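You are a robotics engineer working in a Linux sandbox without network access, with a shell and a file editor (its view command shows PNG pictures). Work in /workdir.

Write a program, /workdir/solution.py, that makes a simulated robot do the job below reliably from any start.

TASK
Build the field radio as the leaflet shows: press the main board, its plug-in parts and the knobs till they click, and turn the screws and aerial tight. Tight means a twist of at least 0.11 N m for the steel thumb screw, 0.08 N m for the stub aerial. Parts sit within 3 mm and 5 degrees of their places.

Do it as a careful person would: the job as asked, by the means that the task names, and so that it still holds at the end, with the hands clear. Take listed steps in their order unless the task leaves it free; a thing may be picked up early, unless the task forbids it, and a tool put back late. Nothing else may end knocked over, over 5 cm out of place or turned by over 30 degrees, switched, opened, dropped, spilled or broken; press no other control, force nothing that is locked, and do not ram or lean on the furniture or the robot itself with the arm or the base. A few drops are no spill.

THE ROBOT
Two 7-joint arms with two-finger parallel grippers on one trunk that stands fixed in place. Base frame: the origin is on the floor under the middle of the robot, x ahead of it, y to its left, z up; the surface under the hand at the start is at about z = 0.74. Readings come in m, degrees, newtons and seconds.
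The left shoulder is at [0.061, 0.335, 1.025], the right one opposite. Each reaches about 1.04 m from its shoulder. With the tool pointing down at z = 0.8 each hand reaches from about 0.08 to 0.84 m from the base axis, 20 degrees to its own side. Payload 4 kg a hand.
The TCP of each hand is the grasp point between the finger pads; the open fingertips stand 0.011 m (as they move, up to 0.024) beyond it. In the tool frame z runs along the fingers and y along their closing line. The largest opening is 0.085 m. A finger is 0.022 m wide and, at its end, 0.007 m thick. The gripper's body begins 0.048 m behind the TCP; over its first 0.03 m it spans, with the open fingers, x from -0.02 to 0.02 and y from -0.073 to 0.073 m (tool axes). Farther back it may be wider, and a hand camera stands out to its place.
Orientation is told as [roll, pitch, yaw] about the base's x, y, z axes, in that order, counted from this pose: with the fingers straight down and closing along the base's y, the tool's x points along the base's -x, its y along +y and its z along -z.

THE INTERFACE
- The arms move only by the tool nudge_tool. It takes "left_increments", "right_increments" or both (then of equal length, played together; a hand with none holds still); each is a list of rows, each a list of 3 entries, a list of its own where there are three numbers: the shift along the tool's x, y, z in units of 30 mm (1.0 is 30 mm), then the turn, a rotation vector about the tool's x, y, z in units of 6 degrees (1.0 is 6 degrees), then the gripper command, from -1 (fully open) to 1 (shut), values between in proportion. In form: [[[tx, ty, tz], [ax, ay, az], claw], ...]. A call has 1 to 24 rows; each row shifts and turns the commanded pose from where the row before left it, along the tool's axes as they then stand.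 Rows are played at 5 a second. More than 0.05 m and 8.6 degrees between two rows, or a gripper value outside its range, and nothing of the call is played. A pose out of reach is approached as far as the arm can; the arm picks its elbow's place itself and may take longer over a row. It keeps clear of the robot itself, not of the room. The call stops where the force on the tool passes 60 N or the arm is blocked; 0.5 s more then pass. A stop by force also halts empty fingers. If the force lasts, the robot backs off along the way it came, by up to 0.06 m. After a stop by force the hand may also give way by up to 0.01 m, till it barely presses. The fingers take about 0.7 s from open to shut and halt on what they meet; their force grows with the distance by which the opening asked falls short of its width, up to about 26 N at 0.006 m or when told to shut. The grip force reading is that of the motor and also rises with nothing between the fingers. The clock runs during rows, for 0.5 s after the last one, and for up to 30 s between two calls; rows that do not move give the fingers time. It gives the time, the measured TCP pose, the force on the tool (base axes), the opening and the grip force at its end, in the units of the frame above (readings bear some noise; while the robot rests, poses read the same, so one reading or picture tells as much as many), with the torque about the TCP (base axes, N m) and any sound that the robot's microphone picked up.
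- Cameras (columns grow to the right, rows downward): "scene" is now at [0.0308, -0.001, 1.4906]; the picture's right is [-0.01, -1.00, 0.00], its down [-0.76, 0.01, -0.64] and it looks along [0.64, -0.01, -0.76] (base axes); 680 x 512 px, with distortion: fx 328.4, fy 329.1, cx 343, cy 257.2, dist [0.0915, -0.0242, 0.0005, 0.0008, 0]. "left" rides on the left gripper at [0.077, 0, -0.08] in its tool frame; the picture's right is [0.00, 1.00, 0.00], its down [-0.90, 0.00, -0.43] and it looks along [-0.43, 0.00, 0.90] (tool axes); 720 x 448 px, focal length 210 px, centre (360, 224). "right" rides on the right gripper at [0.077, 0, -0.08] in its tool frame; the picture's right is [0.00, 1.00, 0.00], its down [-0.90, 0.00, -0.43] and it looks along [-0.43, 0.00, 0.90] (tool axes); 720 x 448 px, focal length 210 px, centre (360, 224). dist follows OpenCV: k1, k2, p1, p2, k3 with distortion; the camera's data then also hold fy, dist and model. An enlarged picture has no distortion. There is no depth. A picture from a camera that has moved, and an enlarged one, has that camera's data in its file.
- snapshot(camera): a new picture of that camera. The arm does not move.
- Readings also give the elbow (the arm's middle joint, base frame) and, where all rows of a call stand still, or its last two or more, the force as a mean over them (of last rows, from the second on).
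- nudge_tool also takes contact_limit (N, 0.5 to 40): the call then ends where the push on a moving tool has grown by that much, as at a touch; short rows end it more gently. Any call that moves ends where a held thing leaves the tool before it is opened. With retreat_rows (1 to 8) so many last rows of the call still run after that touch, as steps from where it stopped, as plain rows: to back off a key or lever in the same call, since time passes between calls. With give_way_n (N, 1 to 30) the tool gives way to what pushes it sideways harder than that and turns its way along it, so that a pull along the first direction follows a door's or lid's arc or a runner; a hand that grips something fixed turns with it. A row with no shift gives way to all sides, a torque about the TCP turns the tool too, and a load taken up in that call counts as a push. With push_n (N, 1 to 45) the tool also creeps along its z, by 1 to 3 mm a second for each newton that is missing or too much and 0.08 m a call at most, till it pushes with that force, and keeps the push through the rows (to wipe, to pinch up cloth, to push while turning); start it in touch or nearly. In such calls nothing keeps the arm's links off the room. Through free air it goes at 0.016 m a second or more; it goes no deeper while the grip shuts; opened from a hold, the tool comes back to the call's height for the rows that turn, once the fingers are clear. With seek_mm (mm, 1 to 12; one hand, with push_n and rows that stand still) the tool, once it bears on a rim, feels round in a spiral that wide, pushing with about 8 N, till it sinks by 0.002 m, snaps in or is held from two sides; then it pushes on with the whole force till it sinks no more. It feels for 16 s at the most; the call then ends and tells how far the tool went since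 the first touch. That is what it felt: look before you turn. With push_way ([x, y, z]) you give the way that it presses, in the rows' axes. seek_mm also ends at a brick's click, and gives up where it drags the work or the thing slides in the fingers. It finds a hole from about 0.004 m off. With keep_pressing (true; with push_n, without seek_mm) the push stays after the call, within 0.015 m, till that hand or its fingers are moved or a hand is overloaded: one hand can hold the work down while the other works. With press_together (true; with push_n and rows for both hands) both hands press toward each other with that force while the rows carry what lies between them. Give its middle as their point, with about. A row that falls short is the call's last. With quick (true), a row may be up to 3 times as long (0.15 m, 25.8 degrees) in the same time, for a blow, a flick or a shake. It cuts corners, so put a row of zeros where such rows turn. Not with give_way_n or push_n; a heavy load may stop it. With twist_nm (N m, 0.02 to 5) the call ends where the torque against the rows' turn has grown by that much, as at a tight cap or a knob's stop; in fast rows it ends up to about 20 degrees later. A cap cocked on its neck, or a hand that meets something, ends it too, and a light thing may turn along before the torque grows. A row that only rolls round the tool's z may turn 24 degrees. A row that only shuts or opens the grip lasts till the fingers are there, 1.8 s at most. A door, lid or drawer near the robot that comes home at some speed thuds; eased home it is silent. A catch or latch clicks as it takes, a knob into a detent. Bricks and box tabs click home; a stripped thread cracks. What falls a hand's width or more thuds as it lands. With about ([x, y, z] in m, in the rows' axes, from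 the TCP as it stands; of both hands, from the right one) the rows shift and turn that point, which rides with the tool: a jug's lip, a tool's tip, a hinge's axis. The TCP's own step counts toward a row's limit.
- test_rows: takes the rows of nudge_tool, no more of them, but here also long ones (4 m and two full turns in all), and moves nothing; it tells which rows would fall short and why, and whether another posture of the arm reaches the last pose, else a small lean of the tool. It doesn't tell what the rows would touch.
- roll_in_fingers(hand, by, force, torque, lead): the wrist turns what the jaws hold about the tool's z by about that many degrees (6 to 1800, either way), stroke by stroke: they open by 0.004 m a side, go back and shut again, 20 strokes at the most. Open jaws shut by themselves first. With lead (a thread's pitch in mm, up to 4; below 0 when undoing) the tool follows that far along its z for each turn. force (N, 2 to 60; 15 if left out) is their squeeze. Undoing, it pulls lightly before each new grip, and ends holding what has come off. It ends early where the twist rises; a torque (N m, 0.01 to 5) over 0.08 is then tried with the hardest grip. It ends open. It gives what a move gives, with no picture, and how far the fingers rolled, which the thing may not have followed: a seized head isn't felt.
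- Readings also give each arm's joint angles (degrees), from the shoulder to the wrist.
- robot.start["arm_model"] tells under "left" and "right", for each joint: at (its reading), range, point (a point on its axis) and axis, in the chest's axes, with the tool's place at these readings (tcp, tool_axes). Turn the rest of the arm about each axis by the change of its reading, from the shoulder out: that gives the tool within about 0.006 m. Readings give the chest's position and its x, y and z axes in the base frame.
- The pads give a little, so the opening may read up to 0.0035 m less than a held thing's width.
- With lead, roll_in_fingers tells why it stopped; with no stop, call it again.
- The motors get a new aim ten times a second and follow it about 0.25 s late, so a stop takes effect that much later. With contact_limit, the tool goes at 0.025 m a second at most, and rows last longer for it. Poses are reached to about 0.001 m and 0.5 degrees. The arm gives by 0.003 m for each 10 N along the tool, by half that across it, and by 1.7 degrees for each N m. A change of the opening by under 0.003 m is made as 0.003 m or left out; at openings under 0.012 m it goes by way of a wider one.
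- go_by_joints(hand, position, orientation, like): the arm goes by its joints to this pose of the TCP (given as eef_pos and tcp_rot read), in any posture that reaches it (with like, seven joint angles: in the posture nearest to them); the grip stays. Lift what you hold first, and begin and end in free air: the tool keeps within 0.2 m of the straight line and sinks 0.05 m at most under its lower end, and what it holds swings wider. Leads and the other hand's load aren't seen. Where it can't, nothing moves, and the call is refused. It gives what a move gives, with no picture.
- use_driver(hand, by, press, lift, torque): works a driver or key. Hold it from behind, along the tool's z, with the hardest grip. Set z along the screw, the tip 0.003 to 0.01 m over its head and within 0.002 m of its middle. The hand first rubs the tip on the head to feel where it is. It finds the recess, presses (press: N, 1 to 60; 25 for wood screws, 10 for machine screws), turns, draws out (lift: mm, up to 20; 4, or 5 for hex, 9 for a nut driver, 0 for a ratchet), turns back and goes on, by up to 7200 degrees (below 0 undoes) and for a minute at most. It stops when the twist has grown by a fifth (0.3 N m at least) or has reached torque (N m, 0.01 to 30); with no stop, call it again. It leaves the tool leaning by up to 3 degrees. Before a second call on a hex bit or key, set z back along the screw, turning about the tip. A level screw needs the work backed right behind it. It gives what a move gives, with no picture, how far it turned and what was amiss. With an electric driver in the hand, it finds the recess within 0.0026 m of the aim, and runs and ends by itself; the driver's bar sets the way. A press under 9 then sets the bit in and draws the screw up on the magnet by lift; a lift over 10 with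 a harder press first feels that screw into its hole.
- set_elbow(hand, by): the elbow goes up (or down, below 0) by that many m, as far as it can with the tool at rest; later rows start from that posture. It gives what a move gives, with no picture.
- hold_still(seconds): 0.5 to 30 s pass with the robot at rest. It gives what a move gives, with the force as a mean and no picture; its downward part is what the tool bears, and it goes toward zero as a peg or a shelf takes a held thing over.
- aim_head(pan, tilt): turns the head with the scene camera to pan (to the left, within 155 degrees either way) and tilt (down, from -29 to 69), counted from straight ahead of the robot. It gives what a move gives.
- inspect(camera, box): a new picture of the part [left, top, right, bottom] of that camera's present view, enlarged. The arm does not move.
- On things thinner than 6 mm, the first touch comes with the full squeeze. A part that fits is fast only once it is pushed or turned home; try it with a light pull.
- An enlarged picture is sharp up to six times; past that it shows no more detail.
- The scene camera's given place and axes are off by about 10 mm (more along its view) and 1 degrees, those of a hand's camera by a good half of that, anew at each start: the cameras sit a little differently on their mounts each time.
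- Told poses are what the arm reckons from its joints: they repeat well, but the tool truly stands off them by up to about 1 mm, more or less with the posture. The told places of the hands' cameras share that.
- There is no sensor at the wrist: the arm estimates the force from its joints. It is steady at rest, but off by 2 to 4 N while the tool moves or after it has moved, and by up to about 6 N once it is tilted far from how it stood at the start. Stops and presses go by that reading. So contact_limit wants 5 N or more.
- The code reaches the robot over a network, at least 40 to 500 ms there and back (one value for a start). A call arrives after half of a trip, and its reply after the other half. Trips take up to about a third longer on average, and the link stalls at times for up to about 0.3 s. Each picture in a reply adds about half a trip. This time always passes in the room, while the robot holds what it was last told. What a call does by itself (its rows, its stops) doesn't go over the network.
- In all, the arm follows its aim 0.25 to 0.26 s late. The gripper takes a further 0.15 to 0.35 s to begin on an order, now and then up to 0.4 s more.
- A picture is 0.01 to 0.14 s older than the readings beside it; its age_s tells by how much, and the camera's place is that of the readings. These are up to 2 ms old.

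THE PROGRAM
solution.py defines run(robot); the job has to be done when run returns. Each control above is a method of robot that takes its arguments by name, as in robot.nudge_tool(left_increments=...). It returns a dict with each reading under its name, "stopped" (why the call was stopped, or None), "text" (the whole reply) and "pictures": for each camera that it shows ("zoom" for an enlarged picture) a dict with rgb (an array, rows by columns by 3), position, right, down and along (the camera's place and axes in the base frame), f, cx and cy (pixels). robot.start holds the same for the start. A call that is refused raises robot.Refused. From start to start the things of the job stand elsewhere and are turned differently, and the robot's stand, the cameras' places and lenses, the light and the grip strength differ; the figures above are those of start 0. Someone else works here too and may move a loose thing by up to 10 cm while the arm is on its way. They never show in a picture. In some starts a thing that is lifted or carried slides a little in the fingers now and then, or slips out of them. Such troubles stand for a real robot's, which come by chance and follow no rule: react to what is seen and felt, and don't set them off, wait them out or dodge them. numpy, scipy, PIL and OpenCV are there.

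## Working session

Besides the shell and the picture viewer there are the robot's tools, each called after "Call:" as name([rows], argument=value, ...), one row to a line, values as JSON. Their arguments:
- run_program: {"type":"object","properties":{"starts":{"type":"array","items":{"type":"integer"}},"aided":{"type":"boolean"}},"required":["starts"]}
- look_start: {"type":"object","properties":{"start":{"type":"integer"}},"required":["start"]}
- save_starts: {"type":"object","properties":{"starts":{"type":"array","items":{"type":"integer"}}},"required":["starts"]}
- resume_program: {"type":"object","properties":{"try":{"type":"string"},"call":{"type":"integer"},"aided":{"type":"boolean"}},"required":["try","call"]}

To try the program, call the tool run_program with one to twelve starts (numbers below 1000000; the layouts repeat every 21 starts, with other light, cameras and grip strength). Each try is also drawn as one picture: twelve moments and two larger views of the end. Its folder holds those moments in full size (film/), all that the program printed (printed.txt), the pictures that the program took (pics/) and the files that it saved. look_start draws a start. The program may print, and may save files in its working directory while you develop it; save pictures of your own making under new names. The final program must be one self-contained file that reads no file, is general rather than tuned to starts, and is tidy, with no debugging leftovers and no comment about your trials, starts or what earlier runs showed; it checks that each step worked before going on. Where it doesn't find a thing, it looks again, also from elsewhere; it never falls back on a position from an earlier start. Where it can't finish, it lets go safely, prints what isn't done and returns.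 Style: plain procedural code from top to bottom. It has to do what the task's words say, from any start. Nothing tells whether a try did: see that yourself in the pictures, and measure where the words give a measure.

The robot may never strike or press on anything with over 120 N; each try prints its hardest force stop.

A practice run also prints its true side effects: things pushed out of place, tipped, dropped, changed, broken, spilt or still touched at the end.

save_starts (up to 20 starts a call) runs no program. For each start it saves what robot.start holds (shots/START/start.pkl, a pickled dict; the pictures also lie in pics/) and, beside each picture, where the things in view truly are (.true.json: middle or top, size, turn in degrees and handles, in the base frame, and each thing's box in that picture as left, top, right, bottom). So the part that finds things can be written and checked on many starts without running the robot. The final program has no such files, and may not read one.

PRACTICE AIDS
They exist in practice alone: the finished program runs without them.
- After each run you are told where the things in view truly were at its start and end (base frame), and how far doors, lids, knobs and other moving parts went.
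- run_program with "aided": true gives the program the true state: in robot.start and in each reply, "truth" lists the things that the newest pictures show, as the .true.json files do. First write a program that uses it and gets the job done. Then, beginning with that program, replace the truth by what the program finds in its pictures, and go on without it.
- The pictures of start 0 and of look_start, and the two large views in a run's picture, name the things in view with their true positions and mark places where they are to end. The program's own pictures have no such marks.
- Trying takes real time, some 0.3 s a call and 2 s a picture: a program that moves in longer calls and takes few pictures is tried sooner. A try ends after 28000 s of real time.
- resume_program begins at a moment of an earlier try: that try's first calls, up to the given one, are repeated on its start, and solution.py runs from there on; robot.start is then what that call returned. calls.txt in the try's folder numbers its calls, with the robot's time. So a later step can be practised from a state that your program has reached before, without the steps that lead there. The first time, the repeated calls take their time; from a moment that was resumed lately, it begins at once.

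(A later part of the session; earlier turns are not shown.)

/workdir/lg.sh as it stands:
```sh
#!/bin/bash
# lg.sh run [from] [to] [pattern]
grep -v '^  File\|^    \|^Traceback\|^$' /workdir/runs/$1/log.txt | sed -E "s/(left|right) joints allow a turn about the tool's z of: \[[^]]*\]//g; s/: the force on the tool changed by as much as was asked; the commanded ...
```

```bash
cd /workdir && W=210 ./lg.sh 014_start5 | grep -v "== \|route" | head -170
```

```text
[12 21s w37] calibrated [np.float64(0.41), np.float64(0.65), np.float64(0.76)] [np.float64(0.65), np.float64(0.78), np.float64(0.83)]
[53 74s w120] calibrated [np.float64(0.72), np.float64(0.82), np.float64(0.79)] [np.float64(0.73), np.float64(0.8), np.float64(0.79)]
[70 93s w157] located lid 797 [769. 399. 782.] 0
[70 93s w158] located board 464 [644. 394. 771.] 1
[70 93s w161] located bar 456 [ 567. -156. 757.] 1
[70 93s w171] located tuner 197 [807. 50. 760.] 0
[70 93s w171] located display 254 [ 637. -272. 763.] 2
[70 93s w171] located battery 238 [567. 397. 761.] 2
[70 93s w171] located processor 217 [803. 150. 760.] 4
[70 93s w184] located display holder 174 [ 795. -221. 759.] 1
[70 93s w184] located crystal holder 149 [ 720. -130. 759.] 1
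[70 93s w184] located processor holder 149 [ 797. -136. 757.] 1
[70 93s w184] located tuner holder 135 [793. -66. 758.] 1
[70 93s w184] located buzzer holder 132 [ 720. -192. 758.] 1
[70 93s w198] located knob 149 [ 760. -123. 761.] 1
[70 93s w198] located knob 145 [ 635. -135. 761.] 1
[70 93s w198] located buzzer 104 [ 696. -226. 761.] 0
[70 93s w198] located knob 129 [ 592. -125. 758.] 1
[70 93s w198] located aerial 108 [ 680. -260. 801.] 0
[70 93s w204] located screw 146 [585. 87. 761.] 94
[70 93s w204] located shield 193 [ 835. -262. 762.] 1
[70 93s w204] located screw 129 [559. -6. 761.] 94
[70 93s w204] located screw 116 [513. -39. 762.] 95
[70 93s w204] located screw 99 [ 717. -320. 752.] 102
[70 93s w204] located crystal 44 [ 502. -185. 749.] 56
[70 93s w205] [(case, [705, 120, 778]), (lid, [769, 399, 782]), (board, [644, 394, 771]), (bar, [567, -156, 757]), (tuner, [807, 50, 760]), (display, [637, -272, 763]), (battery, [567, 397, 761]), (processor, [
[78 141s w246] close board 408 0.8 moved [0.9 1.2 0. ] tilt 0.0 <err [-0.1 0.2 -0.1] yaw -0 tilt 0/0>
[81 148s w253] pick board left short 0.5 width 17.7 17.6 lean 0.0 spare 14 off [-0.7 0.2 -0.4 -0.3 0.1 -0. ]
[83 149s w260] held board [0.85 0.73 0.56 0.73 0.35] [ 0.3 0.2 -0.3 0.2 -0.1 -0.1] <err [-0.4 0. 0.1] yaw -0 tilt 0/0>
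[86 153s w270] held board [0.8 0.4 0.44 0.48 0.68] [-0.3 -0.2 0.4 0.8 -0.3 0.1] <err [-0.3 0.3 -0.4] yaw -0 tilt 1/0>
[87 153s w272] radio 0.83 [-0.6 0.6 -0.2 -0. 0.5 0.2] at [704.7 120.3 751.9]
[89 157s w279] held board [0.8 0.42 0.45 0.29 0.67] [-0. -0.1 -0.1 -0.1 0.3 0.1] <err [ 0.3 0.1 -0.5] yaw -0 tilt 0/1>
[90 157s w282] radio 0.82 [ 0.1 -0.1 -0.3 -0. -0. 0. ] at [704.8 120.2 751.8]
[91 161s w288] FEED board short 1.1 rim 4.5 lean 1.0 off [ 0.5 -0.1]
[92 163s w298] {push_n: 20} left [715.1 128. 789. ] F [-2.3 2.4 20.8] w 17.6 | heard: snap
[92 163s w298] PRESSED board 20 True short -0.3
[95 168s w313] radio 0.84 [-0. 0.2 -0.2 0. -0.1 0.1] at [704.8 120.4 751.9]
[95 168s w314] sits board [0.84 0.5 0.41 0.48] [ 0.1 -0. -0.3 0.3 0.6 0.1] <err [-0.2 0.4 -0. ] yaw -0 tilt 0/0>
[100 175s w324] close processor 255 0.81 moved [0.4 0.4 0.4] tilt 1.0 <err [-0.1 -0.2 0.4] yaw 1 tilt 1/0>
[103 182s w332] pick processor left short -0.3 width 18 17.9 lean 12.0 spare 14 off [ 0.6 -0.5 -0.3 -0. -0.1 -0.1]
[105 184s w338] held processor [0.68 0.21 0.4 0.64 0.56] [ 0.2 -0.3 0.3 0.3 0.1 -1. ] <err [ 0.5 0.3 -0.8] yaw 0 tilt 2/4>
[108 191s w356] held processor [0.65 0.42 0.53 0.35 0.55] [ 0.1 -0. -0.2 0.1 0.1 -0.1] <err [-0.2 0.6 -1.1] yaw -0 tilt 0/3>
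[109 195s w362] set down, short -0.5
[115 202s w377] close processor 276 0.91 moved [ 0. -0.2 -0.2] tilt 3.0 <err [-0.4 0.8 -0.4] yaw 1 tilt 3/0>
[118 209s w386] pick processor left short -0.3 width 18 17.9 lean 3.0 spare 14 off [-0. 0.1 0.1 0.1 -0. -0. ]
[120 210s w392] held processor [0.81 0.57 0.54 0.47 0.51] [-0.2 -0.1 -0.2 0.7 1.3 0.1] <err [-1.3 0.3 -0.1] yaw 1 tilt 1/0>
[123 214s w399] held processor [0.92 0.58 0.66 0.61 0.64] [-0.1 -0. 0.2 0.4 0.4 0.1] <err [-1. -0.2 -1.3] yaw -0 tilt 1/1>
[124 214s w401] radio 0.76 [-1.1 -0.4 -0.4 0.1 0.5 0. ] at [703.8 120. 751.7]
[126 217s w408] held processor [0.85 0.37 0.4 0.44 0.59] [ 0. -0. -0.2 0.4 -0.2 -0.1] <err [-0.8 0.2 -0.8] yaw 0 tilt 1/1>
[127 217s w411] radio 0.75 [ 0. 0. -0.2 0.1 0.5 -0. ] at [703.8 120. 751.9]
[128 222s w421] FEED processor short 6.0 rim 7 lean 3.0 off [ 0.2 -0.3]
[129 229s w445] {push_n: 10, seek_mm: 3} left [703.3 150.7 798.4] F [1.2 0. 1.3] w 17.9 | the left tool went since the first touch: [0.00, 0.00, -0.00] heard: snap stopped in row 8 (left hand): it sank and bear
[129 229s w445] SOUGHT short -0.2 off [0.2 0.2]
[130 232s w454] {push_n: 20} left [703.1 150.7 797.8] F [-5. 2.2 20.5] w 17.9 | 
[130 232s w454] PRESSED processor 20 False short -0.8
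[131 234s w462] {push_n: 28} left [703. 150.6 797.4] F [-6.9 3.3 29.5] w 17.9 | 
[131 234s w462] PRESSED processor 28 False short -1.2
[136 242s w477] radio 0.75 [ 1.3 0.4 -0.2 0.2 0.1 -0. ] at [705.2 120.4 751.9]
[138 250s w494] {push_n: 34} left [717.6 150.7 798.9] F [-7. 4.4 34.9] w 0.0 | 
[138 250s w494] FELT processor -1.8 <err [ 0.2 0.3 -0.8] yaw -0 tilt 0/1>
[144 257s w507] close tuner 233 0.76 moved [-1. 1.1 -1.3] tilt 2.0 <err [-0.4 0. -0.8] yaw 0 tilt 2/0>
[147 262s w513] plug tuner [0.43 0.45] turned by 180 <err [-0.4 0. -0.8] yaw -180 tilt 2/0>
[152 271s w528] close tuner 219 0.77 moved [-0.2 -0.1 0.5] tilt 2.0 <err [-0.6 -0. -0.4] yaw 0 tilt 2/0>
[155 283s w543] pick tuner left short -0.8 width 21.0 20.8 lean 13.0 spare 14 off [-0. -0. 1. -0.2 -0.1 0. ]
[157 284s w548] held tuner [0.98 0.83 0.82 0.86 0.71] [ 0.1 0. 0.4 0.3 -0.8 -0.2] <err [-0.6 0.4 -0.4] yaw -179 tilt 1/0>
[160 292s w562] held tuner [0.93 0.68 0.52 0.81 0.72] [ 0.1 0. -0.2 -0.1 0.7 0.3] <err [-0.4 0.1 -0.6] yaw 180 tilt 1/1>
[161 295s w567] set down, short -0.2
[168 304s w582] close tuner 202 0.86 moved [-0.5 -0. -0.3] tilt 1.0 <err [-0.7 -0.3 -0.6] yaw 180 tilt 1/0>
[171 311s w588] pick tuner left short -0.6 width 18.0 17.9 lean 1.0 spare 14 off [ 0.5 -0.1 0.2 0. 0.1 0. ]
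[173 312s w593] held tuner [0.94 0.84 0.7 0.59 0.83] [ 0.2 -0.1 0.2 0.4 1.1 -0.8] <err [-0.9 -0.3 -0.1] yaw -180 tilt 1/0>
[176 318s w603] held tuner [0.94 0.55 0.56 0.63 0.83] [ 0.1 -0. -0.1 0. -0.3 -0.1] <err [-0.7 0.4 -0.3] yaw -180 tilt 1/2>
[177 318s w606] radio 0.73 [-0.6 0.2 -1. 0.2 -0.2 0.1] at [704.6 120.7 751.1]
[179 321s w611] held tuner [0.96 0.86 0.64 0.63 0.79] [-0.1 0. -0.2 0. -2.1 -0. ] <err [-0.7 0.4 -0. ] yaw -179 tilt 2/2>
[180 321s w616] radio 0.74 [ 0.1 -0.1 -0.9 0.2 -0.3 0. ] at [704.7 120.6 751.2]
[181 326s w629] FEED tuner short 7.4 rim 7 lean 1.0 off [-0.3 -0.2]
[182 335s w661] {push_n: 10, seek_mm: 3} left [712. 184.5 805.9] F [1.4 0.6 1.9] w 17.9 | the left tool went since the first touch: [-0.00, 0.00, 0.00] stopped in row 8 (left hand): it sank and bears again, or 
[182 335s w661] SOUGHT short 7.0 off [-2.5 -0.1]
[187 345s w682] held tuner [0.97 0.65 0.81 0.63 0.65] [ 0.3 0. 0.8 -0.3 2. 0.3] <err [-0.6 -0.1 0.7] yaw 1 tilt 2/2>
[188 345s w684] radio 0.78 [-0.4 -1.7 0.4 -0.5 0. 0. ] at [704.3 118.9 752.5]
[190 348s w689] held tuner [0.97 0.65 0.83 0.66 0.81] [ 0.1 -0. -0.1 -0.2 0.4 0.2] <err [-0. 0.1 0.5] yaw -0 tilt 0/1>
[191 348s w694] radio 0.74 [-0. -0.1 0.4 -0.6 -0. 0. ] at [704.3 118.8 752.5]
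[192 353s w706] FEED tuner short 6.5 rim 7 lean 2.0 off [0.2 0. ]
[193 363s w744] {push_n: 10, seek_mm: 3} left [714.2 185.4 801. ] F [ 0.3 0.9 -0.4] w 17.9 | the left tool went since the first touch: [-0.00, 0.00, -0.00] heard: snap stopped in row 8 (left hand): it sank and 
[193 363s w744] SOUGHT short 1.0 off [0.1 1.5]
[194 366s w752] {push_n: 20} left [714.2 185.2 800.3] F [-5.4 2.2 21.9] w 17.9 | 
[194 366s w752] PRESSED tuner 20 False short 0.3
[195 368s w762] {push_n: 28} left [714.2 185.1 799.9] F [-7.1 2. 29.2] w 17.9 | 
[195 368s w762] PRESSED tuner 28 False short -0.1
[200 377s w781] radio 0.68 [ 0. 1.3 -0.5 0.1 -0. -0.2] at [704.3 120.2 751.6]
[202 385s w800] {push_n: 34} left [715.1 184.2 804.2] F [-6.4 1.9 34.6] w 0.0 | 
[202 385s w800] FELT tuner -0.2 <err [ 0.2 0.1 -0.6] yaw 1 tilt 0/4>
[210 398s w827] close display 285 0.91 moved [-1. -0.3 -1.6] tilt 2.0 <err [-0.2 -0.1 0.1] yaw 180 tilt 2/0>
[213 403s w835] plug display [0.28 0.06] turned by 0 <err [-0.2 -0.1 0.1] yaw 180 tilt 2/0>
[218 409s w846] close display 295 0.93 moved [-0.1 0. 0. ] tilt 1.0 <err [-0.2 -0.1 0.1] yaw 180 tilt 1/0>
[221 416s w855] pick display right short 0.3 width 28 28.2 lean 20.0 spare 14 off [-0.2 -0.3 -0.2 0.1 0. -0.1]
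[223 418s w860] held display [0.88 0.47 0.41 0.56 0.4 ] [0.1 0.2 0.1 0.8 0.6 0.1] <err [-0.7 -0.2 -0.4] yaw 180 tilt 2/2>
[226 423s w871] held display [0.83 0.56 0.41 0.64 0.38] [ 0.1 -0. -0.1 0.5 -0.4 0.4] <err [ 0.2 -0.1 0. ] yaw 180 tilt 1/1>
[227 423s w874] radio 0.8 [ 1. -1.2 -0.3 -0.1 -0. -0.1] at [705.3 119. 751.8]
[229 427s w884] held display [0.77 0.34 0.38 0.6 0.55] [ 0. -0. -0.1 0.1 -0. 0.1] <err [ 0. -0.6 -0.2] yaw 180 tilt 0/0>
[230 427s w888] radio 0.74 [ 0. 0. -0.3 -0.1 0. 0. ] at [705.3 119. 751.8]
[231 432s w900] FEED display short 7.8 rim 7 lean 20.0 off [0.6 0.7]
[232 440s w932] {push_n: 10, seek_mm: 3} right [714. 62.9 798.3] F [ 3. -0.9 8.4] w 28.2 | the right tool went since the first touch: [-0.00, -0.00, -0.00]
[232 440s w932] SOUGHT short 7.2 off [-0.7 -7.9]
[236 450s w962] held display [0.88 0.45 0.47 0.44 0.39] [-0.2 -0.1 0.1 0.3 0.2 0.2] <err [-0.6 0.2 -0.1] yaw -0 tilt 0/1>
[237 453s w966] set down, short -0.0
[246 469s w990] close display 271 0.97 moved [-0.5 -0. -0.2] tilt 1.0 <err [-0.9 0.4 -0.2] yaw 0 tilt 1/0>
[249 476s w999] pick display left short 0.6 width 22 22.1 lean 1.0 spare 14 off [-0.3 0.3 -0.4 -0.1 0.4 -0. ]
[251 478s w1005] held display [0.97 0.59 0.71 0.59 0.54] [ 0.1 -0. 0. -0.3 -0.3 -0.1] <err [-0.5 0.6 -0.2] yaw 0 tilt 1/0>
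[254 483s w1013] held display [0.97 0.85 0.58 0.64 0.85] [-0. 0.1 -0.1 0.1 -0.4 0. ] <err [-0.1 0.7 -0.4] yaw -0 tilt 0/0>
[255 483s w1016] radio 0.7 [ 0. 1.5 -0.7 0.2 -0.2 0.2] at [705.3 120.5 751.4]
[257 487s w1024] held display [0.94 0.82 0.56 0.57 0.54] [ 0.1 0. -0. -0.1 0.3 -0.1] <err [-0.4 0. 0.1] yaw 0 tilt 0/0>
[258 487s w1029] radio 0.69 [ 0.1 -0. -0.4 0.2 -0.4 -0. ] at [705.4 120.5 751.7]
[259 492s w1040] FEED display short 6.1 rim 7 lean 1.0 off [-0.5 -0.2]
[260 498s w1065] {push_n: 10, seek_mm: 3} left [714.5 77.2 799.1] F [ 0.7 -0.3 -1.7] w 22.1 | the left tool went since the first touch: [-0.00, 0.00, -0.00] heard: snap stopped in row 8 (left hand): it sank and
[260 498s w1065] SOUGHT short 0.7 off [-0.6 0.3]
[261 501s w1074] {push_n: 20} left [714.2 77.2 798.7] F [-4.1 1.5 20.9] w 22.1 | 
[261 501s w1074] PRESSED display 20 False short 0.3
[262 503s w1084] {push_n: 28} left [714.4 77.1 798.6] F [-6.5 3. 29.8] w 22.1 | 
[262 503s w1084] PRESSED display 28 False short 0.2
[267 511s w1102] radio 0.72 [-0.6 0. 0.1 0.5 0.4 -0. ] at [704.8 120.5 752.2]
[269 519s w1119] {push_n: 34} left [717. 75.9 805.8] F [-4.4 1.9 34.6] w 0.0 | 
[269 519s w1119] FELT display -0.8 <err [ 0. 0.3 -1.5] yaw 0 tilt 1/6>
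[275 533s w1148] close crystal 22 0.78 moved [ 0. -0.8 0.3] tilt 57.0 <err [1.1 0.3 0.1] tilt 57/56>
[278 545s w1165] pick crystal left short 0.0 width 13 13.4 lean 46.0 spare 7 off [-1. 0.2 0.1 0.1 0.1 0.2]
[280 546s w1169] held crystal [0.86 0.18 0.42 0.57 0.76] [-0.2 0. -0.5 -0.1 0.6 0.1] <err [ 0.7 -0.2 -0.3] tilt 56/56>
[283 556s w1190] held crystal [0.86 0.77 0.38 0.74 0.78] [-0. 0. -0. -0. 0.3 0. ] <err [ 0.1 0.5 -0.3] yaw 1 tilt 0/5>
[284 559s w1197] set down, short 0.1
[291 568s w1209] close crystal 70 0.7 moved [-0.6 -0.3 -0.5] tilt 0.0 <err [-0.1 0.1 -0.3] yaw 0 tilt 0/0>
[294 575s w1216] pick crystal left short 0.2 width 21 20.8 lean 0.0 spare 14 off [ 0.1 0.2 -0.2 0.1 -0.2 0. ]
[296 576s w1220] held crystal [0.4 0.5 0.25 0.88 0.85] [-0.5 0. -1. -0. -4.3 0. ] <err [-0.5 -0.2 1.3] yaw 0 tilt 4/0>
[299 582s w1229] held crystal [0.98 0.52 0.8 0.83 0.86] [-0.1 -0. 0.2 -0. 0.5 0.1] <err [0. 0.1 0.4] yaw 0 tilt 1/4>
[300 582s w1233] radio 0.8 [ 0.5 -0.3 -0.3 0.2 0. 0. ] at [705.3 120.2 751.8]
[302 587s w1238] held crystal [0.96 0.34 0.36 0.3 0.3 ] [-0.1 0. 0.1 -0. 0.1 0. ] <err [-0.4 0.9 -0.2] yaw 0 tilt 0/3>
[303 587s w1242] radio 0.79 [ 0.1 0. -0.4 0.3 -0.1 0.1] at [705.4 120.3 751.7]
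[304 592s w1248] FEED crystal short 1.8 rim 7 lean 3.0 off [ 0.4 -0.2]
[305 595s w1257] {push_n: 20} left [715.1 127.6 796.9] F [-6. 1.5 21.7] w 21.1 | heard: snap
[305 595s w1257] PRESSED crystal 20 True short 0.6
[308 599s w1268] radio 0.76 [ 0.1 0. -0.3 0.2 -0.1 -0.1] at [705.5 120.3 751.9]
[308 599s w1268] sits crystal [0.82 0.42 0.15 0.41] [ 0. 0.1 -0. -0.1 0. 0.3] <err [-0.5 0.3 -0.2] yaw 0 tilt 0/0>
[313 608s w1277] close buzzer 118 0.99 moved [-0.1 1.2 -1. ] tilt 0.0 <err [-0.1 0.1 -0.5] yaw -19 tilt 0/0>
[316 613s w1284] plug buzzer [0.61 0.58 0.54 0.49 0.5 0.74 1.03 0.95 0.54 0.26 0.26 0.41 0.63 0.79 0.83 0.75 0.62 0.6 0.59 0.53 0.48 0.46 0.44 0.41 0.42 0.44 0.46 0.49 0.53 0.6 ] turned by 18 <err [-0.1 0.1 -0.
[323 634s w1313] close buzzer 110 0.98 moved [ 0.3 -0.7 0.8] tilt 1.0 <err [ 0.2 -0.6 0.3] yaw -1 tilt 1/0>
[326 647s w1334] pick buzzer right short -0.1 width 15 14.7 lean 1.0 spare 14 off [-0.1 0.2 0.1 0.1 0.1 0. ]
[328 649s w1339] held buzzer [0.75 0.21 0.23 0.58 0.63] [ 0.1 0. 0.3 0.1 -0.1 -0. ] <err [-0.4 0.1 -0.2] yaw -2 tilt 1/0>
[331 657s w1354] held buzzer [0.83 0.73 0.6 0.54 0.59] [ 0. -0. -0.1 -0. -0.1 -0. ] <err [0.2 0.3 0.2] yaw -2 tilt 0/1>
[332 660s w1358] set down, short -0.0
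[341 675s w1377] close buzzer 119 0.86 moved [-0.4 -0. -0. ] tilt 1.0 <err [-0.3 0.3 0.1] yaw -2 tilt 1/0>
[344 682s w1383] pick buzzer left short -0.1 width 15 14.7 lean 1.0 spare 14 off [ 0.3 0.4 0.2 -0. 0.1 -0.1]
[346 683s w1386] held buzzer [0.83 0.57 0.64 0.66 0.41] [ 0.1 -0. 0.1 0.1 1.2 -0. ] <err [-1.1 0.2 -0.8] yaw -3 tilt 1/0>
[349 688s w1394] held buzzer [0.81 0.65 0.56 0.72 0.63] [ 0. -0. -0.1 0.2 -0. -0.1] <err [-0.6 1. 0.2] yaw -2 tilt 0/1>
[350 688s w1397] radio 0.79 [ 0.3 0.5 -0.5 0.1 -0.1 0.2] at [705.8 120.8 751.6]
[352 692s w1402] held buzzer [0.78 0.55 0.65 0.67 0.3 ] [ 0. 0. 0.1 0.1 0.4 -0. ] <err [ 0.3 0.7 -0.8] yaw -3 tilt 1/0>
[353 692s w1405] radio 0.73 [-0.1 0.1 -0.6 0.3 -0. 0. ] at [705.7 120.9 751.5]
[354 698s w1411] FEED buzzer short 1.7 rim 7 lean 2.0 off [-0.2 -0.5]
[355 700s w1418] {push_n: 20} left [715.7 106.3 796.1] F [-2.1 0. 20. ] w 14.7 | heard: snap
[355 700s w1418] PRESSED buzzer 20 True short 0.2
[358 704s w1427] radio 0.75 [-0.4 -0.4 -0.8 0.2 -0.3 -0.2] at [705.3 120.6 751.3]
[358 704s w1427] sits buzzer [0.79 0.26 0.13 0.21] [ 0.1 -0. -0.1 -0.2 0.2 0. ] <err [ 0.3 0.5 -0.7] yaw -3 tilt 0/0>
[363 712s w1437] close battery 217 0.89 moved [ 1. 0.6 -0.4] tilt 2.0 <err [-0.2 -0. -0.1] yaw -0 tilt 2/0>
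[366 719s w1447] pick battery left short -0.5 width 48 48.0 lean 7.0 spare 14 off [ 0.6 -0.4 -0.1 0.1 0.2 0.1]
[368 721s w1452] held battery [0.99 0.59 0.63 0.42 0.68] [ 0.4 -0. -0.5 0.2 -0.2 -0.1] <err [-1. 0.3 -0.2] yaw -0 tilt 2/0>
[371 726s w1460] held battery [0.99 0.16 0.75 0.35 0.86] [ 0.2 0. -0.3 -0. -0.3 0. ] <err [-0.6 0.7 0.9] yaw 0 tilt 1/2>
[372 726s w1462] radio 0.71 [ 0.2 -0.4 -0.5 -0.1 -0. -0.1] at [705.5 120.2 751.6]
[374 729s w1467] held battery [0.68 0.47 0.34 0.81 0.77] [-0.6 -0. 0.8 0.2 -9.8 0. ] <err [ 0.3 0.9 -0.1] yaw 0 tilt 10/2>
[375 729s w1470] radio 0.67 [-0.1 0.1 -0.4 0.1 -0.1 -0. ] at [705.4 120.3 751.7]
[376 734s w1476] FEED battery short 2.0 rim 6.8 lean 15.0 off [-0.1 0.2]
[377 737s w1483] {push_n: 12} left [706.1 40.5 786. ] F [-2.8 4. 10.6] w 48.0 | 
[377 737s w1483] PRESSED battery 12 False short 1.4
[380 740s w1494] radio 0.66 [-0.1 -0.4 1.1 0.4 -0.1 0.1] at [705.3 119.9 753.2]
[380 740s w1494] sits battery [0.94 0.3 0.55 0.45] [ 0.6 -0.1 -0.4 0.1 0. -0.1] <err [-0.6 -0.2 0.8] yaw 0 tilt 0/0>
```

```bash
cd /workdir && wc -l src/*.py && cat lg.sh && cat e5.py && cat devhooks.py
```

```text
   240 src/a_geometry.py
   136 src/b_models.py
   111 src/c_fit.py
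   282 src/d_search.py
    93 src/d_world.py
   331 src/e_robot.py
   305 src/f_scene.py
   271 src/g_plan.py
   522 src/h_job.py
  2291 total
#!/bin/bash
# lg.sh run [from] [to] [pattern]
grep -v '^  File\|^    \|^Traceback\|^$' /workdir/runs/$1/log.txt | sed -E "s/(left|right) joints allow a turn about the tool's z of: \[[^]]*\]//g; s/: the force on the tool changed by as much as was asked; the commanded pose now lies on the row's line, as far along as the tool got//; s/nudge_tool //; s/([0-9]\.[0-9]{2})[0-9]+/\1/g; s/\.0,/,/g; s/\.0\]/]/g; s/'//g; s/  +/ /g" | awk -v a=${2:-0} -v b=${3:-99999} '{n=substr($1,2)+0; if(substr($1,1,1)!="[") n=last; last=n; if(n>=a&&n<=b) print}' | grep -E "${4:-.}" | cut -c1-${W:-260}
def dev_build(job, order, patience=3):
    for kind in order:
        troubles = steps = 0
        while kind in work_left(job) and troubles < patience and steps < 14 * len(SEATS[kind]):
            steps += 1
            checkpoint(job, kind)
            try:
                if attempt(advance, job, kind): continue
            except Exception:
                log('CRASH', traceback.format_exc()[-900:]); troubles += 1
            troubles += 1
            if job['at work']: job['at work']['troubles'] += 1
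            try: attempt(free_hands, job)
            except Exception: log('CRASH', traceback.format_exc()[-900:]); return
            if any(job['held'].values()): return
        if kind in ('board', 'lid') and kind in work_left(job): return
INNER = ['board', 'processor', 'tuner', 'display', 'crystal', 'buzzer', 'battery', 'shield']
OUTER = ['lid', 'screw', 'knob', 'aerial']
def run(robot):
    job = new_job(robot)
    survey(job)
    log([(t['kind'], middle_of(t).round().tolist()) for t in job['things']], [six_of(job['lens'][h]['error'], np.zeros(3)) for h in HANDS])
    dev_build(job, {5: INNER, 13: INNER, 9: OUTER, 1: ['lid', 'aerial', 'knob', 'screw']}.get(START, INNER + OUTER))
    finish(job)


# DEV HOOKS
import pickle, os, time, zlib, traceback
np.set_printoptions(precision=2, suppress=True, linewidth=250)
DEV = {'calls': 0, 'n': 0, 'time': 0, 'truth': [], 'cpu': time.process_time(), 'wall': time.time()}
START = int(os.getcwd().split('start')[-1].split('_')[0]) if 'start' in os.getcwd() else -1
def log(*a):
    with open('log.txt', 'a') as f: print(f"[{DEV['calls']} {DEV['time']:.0f}s w{time.time() - DEV['wall']:.0f}]", *a, file=f)
def six_of(D, at):
    return np.r_[apply(D, at) - at, rotvec_of(D)].round(1)
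def keep(tag, views, **data):
    DEV['n'] += 1
    os.makedirs('k', exist_ok=True)
    vs = [{**{a: b for a, b in v.items() if a not in ('image', 'rgb', 'colours', 'around', 'mask', 'load', 'screens')}, 'png': cv2.imencode('.jpg', v['rgb'], [cv2.IMWRITE_JPEG_QUALITY, 98, cv2.IMWRITE_JPEG_SAMPLING_FACTOR, cv2.IMWRITE_JPEG_SAMPLING_FACTOR_444])[1],
           'mask': cv2.imencode('.png', v['mask'])[1], 'load': v['load'] and (v['load'][0]['kind'], v['load'][1])} for v in views]
    pickle.dump(dict(views=vs, truth=DEV['truth'], **data), open(f"k/{DEV['calls']:04d}_{tag}_{data.get('kind', '')}.pkl", 'wb'))
def trace(job, name, arguments, reply):
    DEV['calls'] += 1
    DEV['time'] = reply.get('time', DEV['time'])
    if reply.get('pictures') and 'truth' in reply: DEV['truth'] = reply['truth']
    options = {k: v for k, v in arguments.items() if not k.endswith('increments') and k != 'push_way'}
    with open('texts.txt', 'a') as f: print(DEV['calls'], name, options, reply['text'], file=f)
    if name in ('inspect', 'snapshot'): return
    if name == 'test_rows':
        if 'every row' not in reply['text']: log('test_rows', reply['text'][:300].replace('\n', ' '))
        return
    extra = [l for l in reply['text'].split('\n') if not re.match(r'(time|left_|right_|chest|head pan|truth|left joints|right joints)', l)]
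    if (options and list(options) != ['contact_limit']) or (reply['stopped'] and 'as much as was asked' not in reply['text']) or 'heard' in reply['text']:
        hand = arguments.get('hand') or ('left' if 'left_increments' in arguments else 'right')
        log(' ', name, options, hand, (1000 * np.array(reply[hand + '_eef_pos'])).round(1), 'F', np.array(reply[hand + '_contact_force']), 'w', round(1000 * reply[hand + '_gripper_width'], 1), '|', ' '.join(extra)[:400])
def versus(kind, T):
    m = MODELS[kind]; c = apply(T, m['middle'] - (0, 0, 2 * (kind == 'lid')))
    ts = [t for t in DEV['truth'] if kind in t['name'] and 'centre' in t]
    if not ts: return ''
    t = min(ts, key=lambda t: np.linalg.norm(1000 * np.array(t['centre']) - c))
    yaw = np.degrees(np.arctan2(T[1, 0], T[0, 0])); period = 360 / m['fold']
    dyaw = '' if m['fold'] == ROUND or t.get('tilt', 0) > 45 else f" yaw {(yaw - t['yaw'] + period / 2) % period - period / 2:.0f}"
    return f"<err {(c - 1000 * np.array(t['centre'])).round(1)}{dyaw} tilt {angle_between(T[:3, 2], Z):.0f}/{t.get('tilt')}>"
def state_of(job):
    things = [{k: v for k, v in t.items() if k not in ('model', 'imprint')} for t in job['things']]
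    held = {h: v and ([t is v[0] for t in job['things']].index(True), v[1]) for h, v in job['held'].items()}
    big = ('ground', 'bench', 'bare mat')
    state = {k: v for k, v in job.items() if k not in ('robot', 'things', 'padded relief', 'held', 'dbg', 'radio', 'at work') + big}
    state['now'] = {k: v for k, v in job['now'].items() if k not in ('pictures', 'text')}
    return state, things, held, DEV['calls'], zlib.compress(pickle.dumps({k: job[k] for k in big}), 1)
def checkpoint(job, tag=''):
    os.makedirs('ck', exist_ok=True)
    pickle.dump(state_of(job), open(f"ck/{DEV['calls']:04d}.pkl", 'wb'))
    log('==', tag, 'cpu', round(time.process_time() - DEV['cpu']))
def revive(state):
    job, things, held, DEV['calls'], blob = state
    job.update(pickle.loads(zlib.decompress(blob)))
    job.update(things=[{**new_thing(t['kind'], t['pose']), **t} for t in things])
    job['held'] = {h: v and (job['things'][v[0]], v[1]) for h, v in held.items()}
    job['at work'] = None
    update_radio(job)
    return job
def restore(robot, path):
    job = revive(pickle.load(open(path, 'rb')))
    job['robot'] = robot
    return job
```

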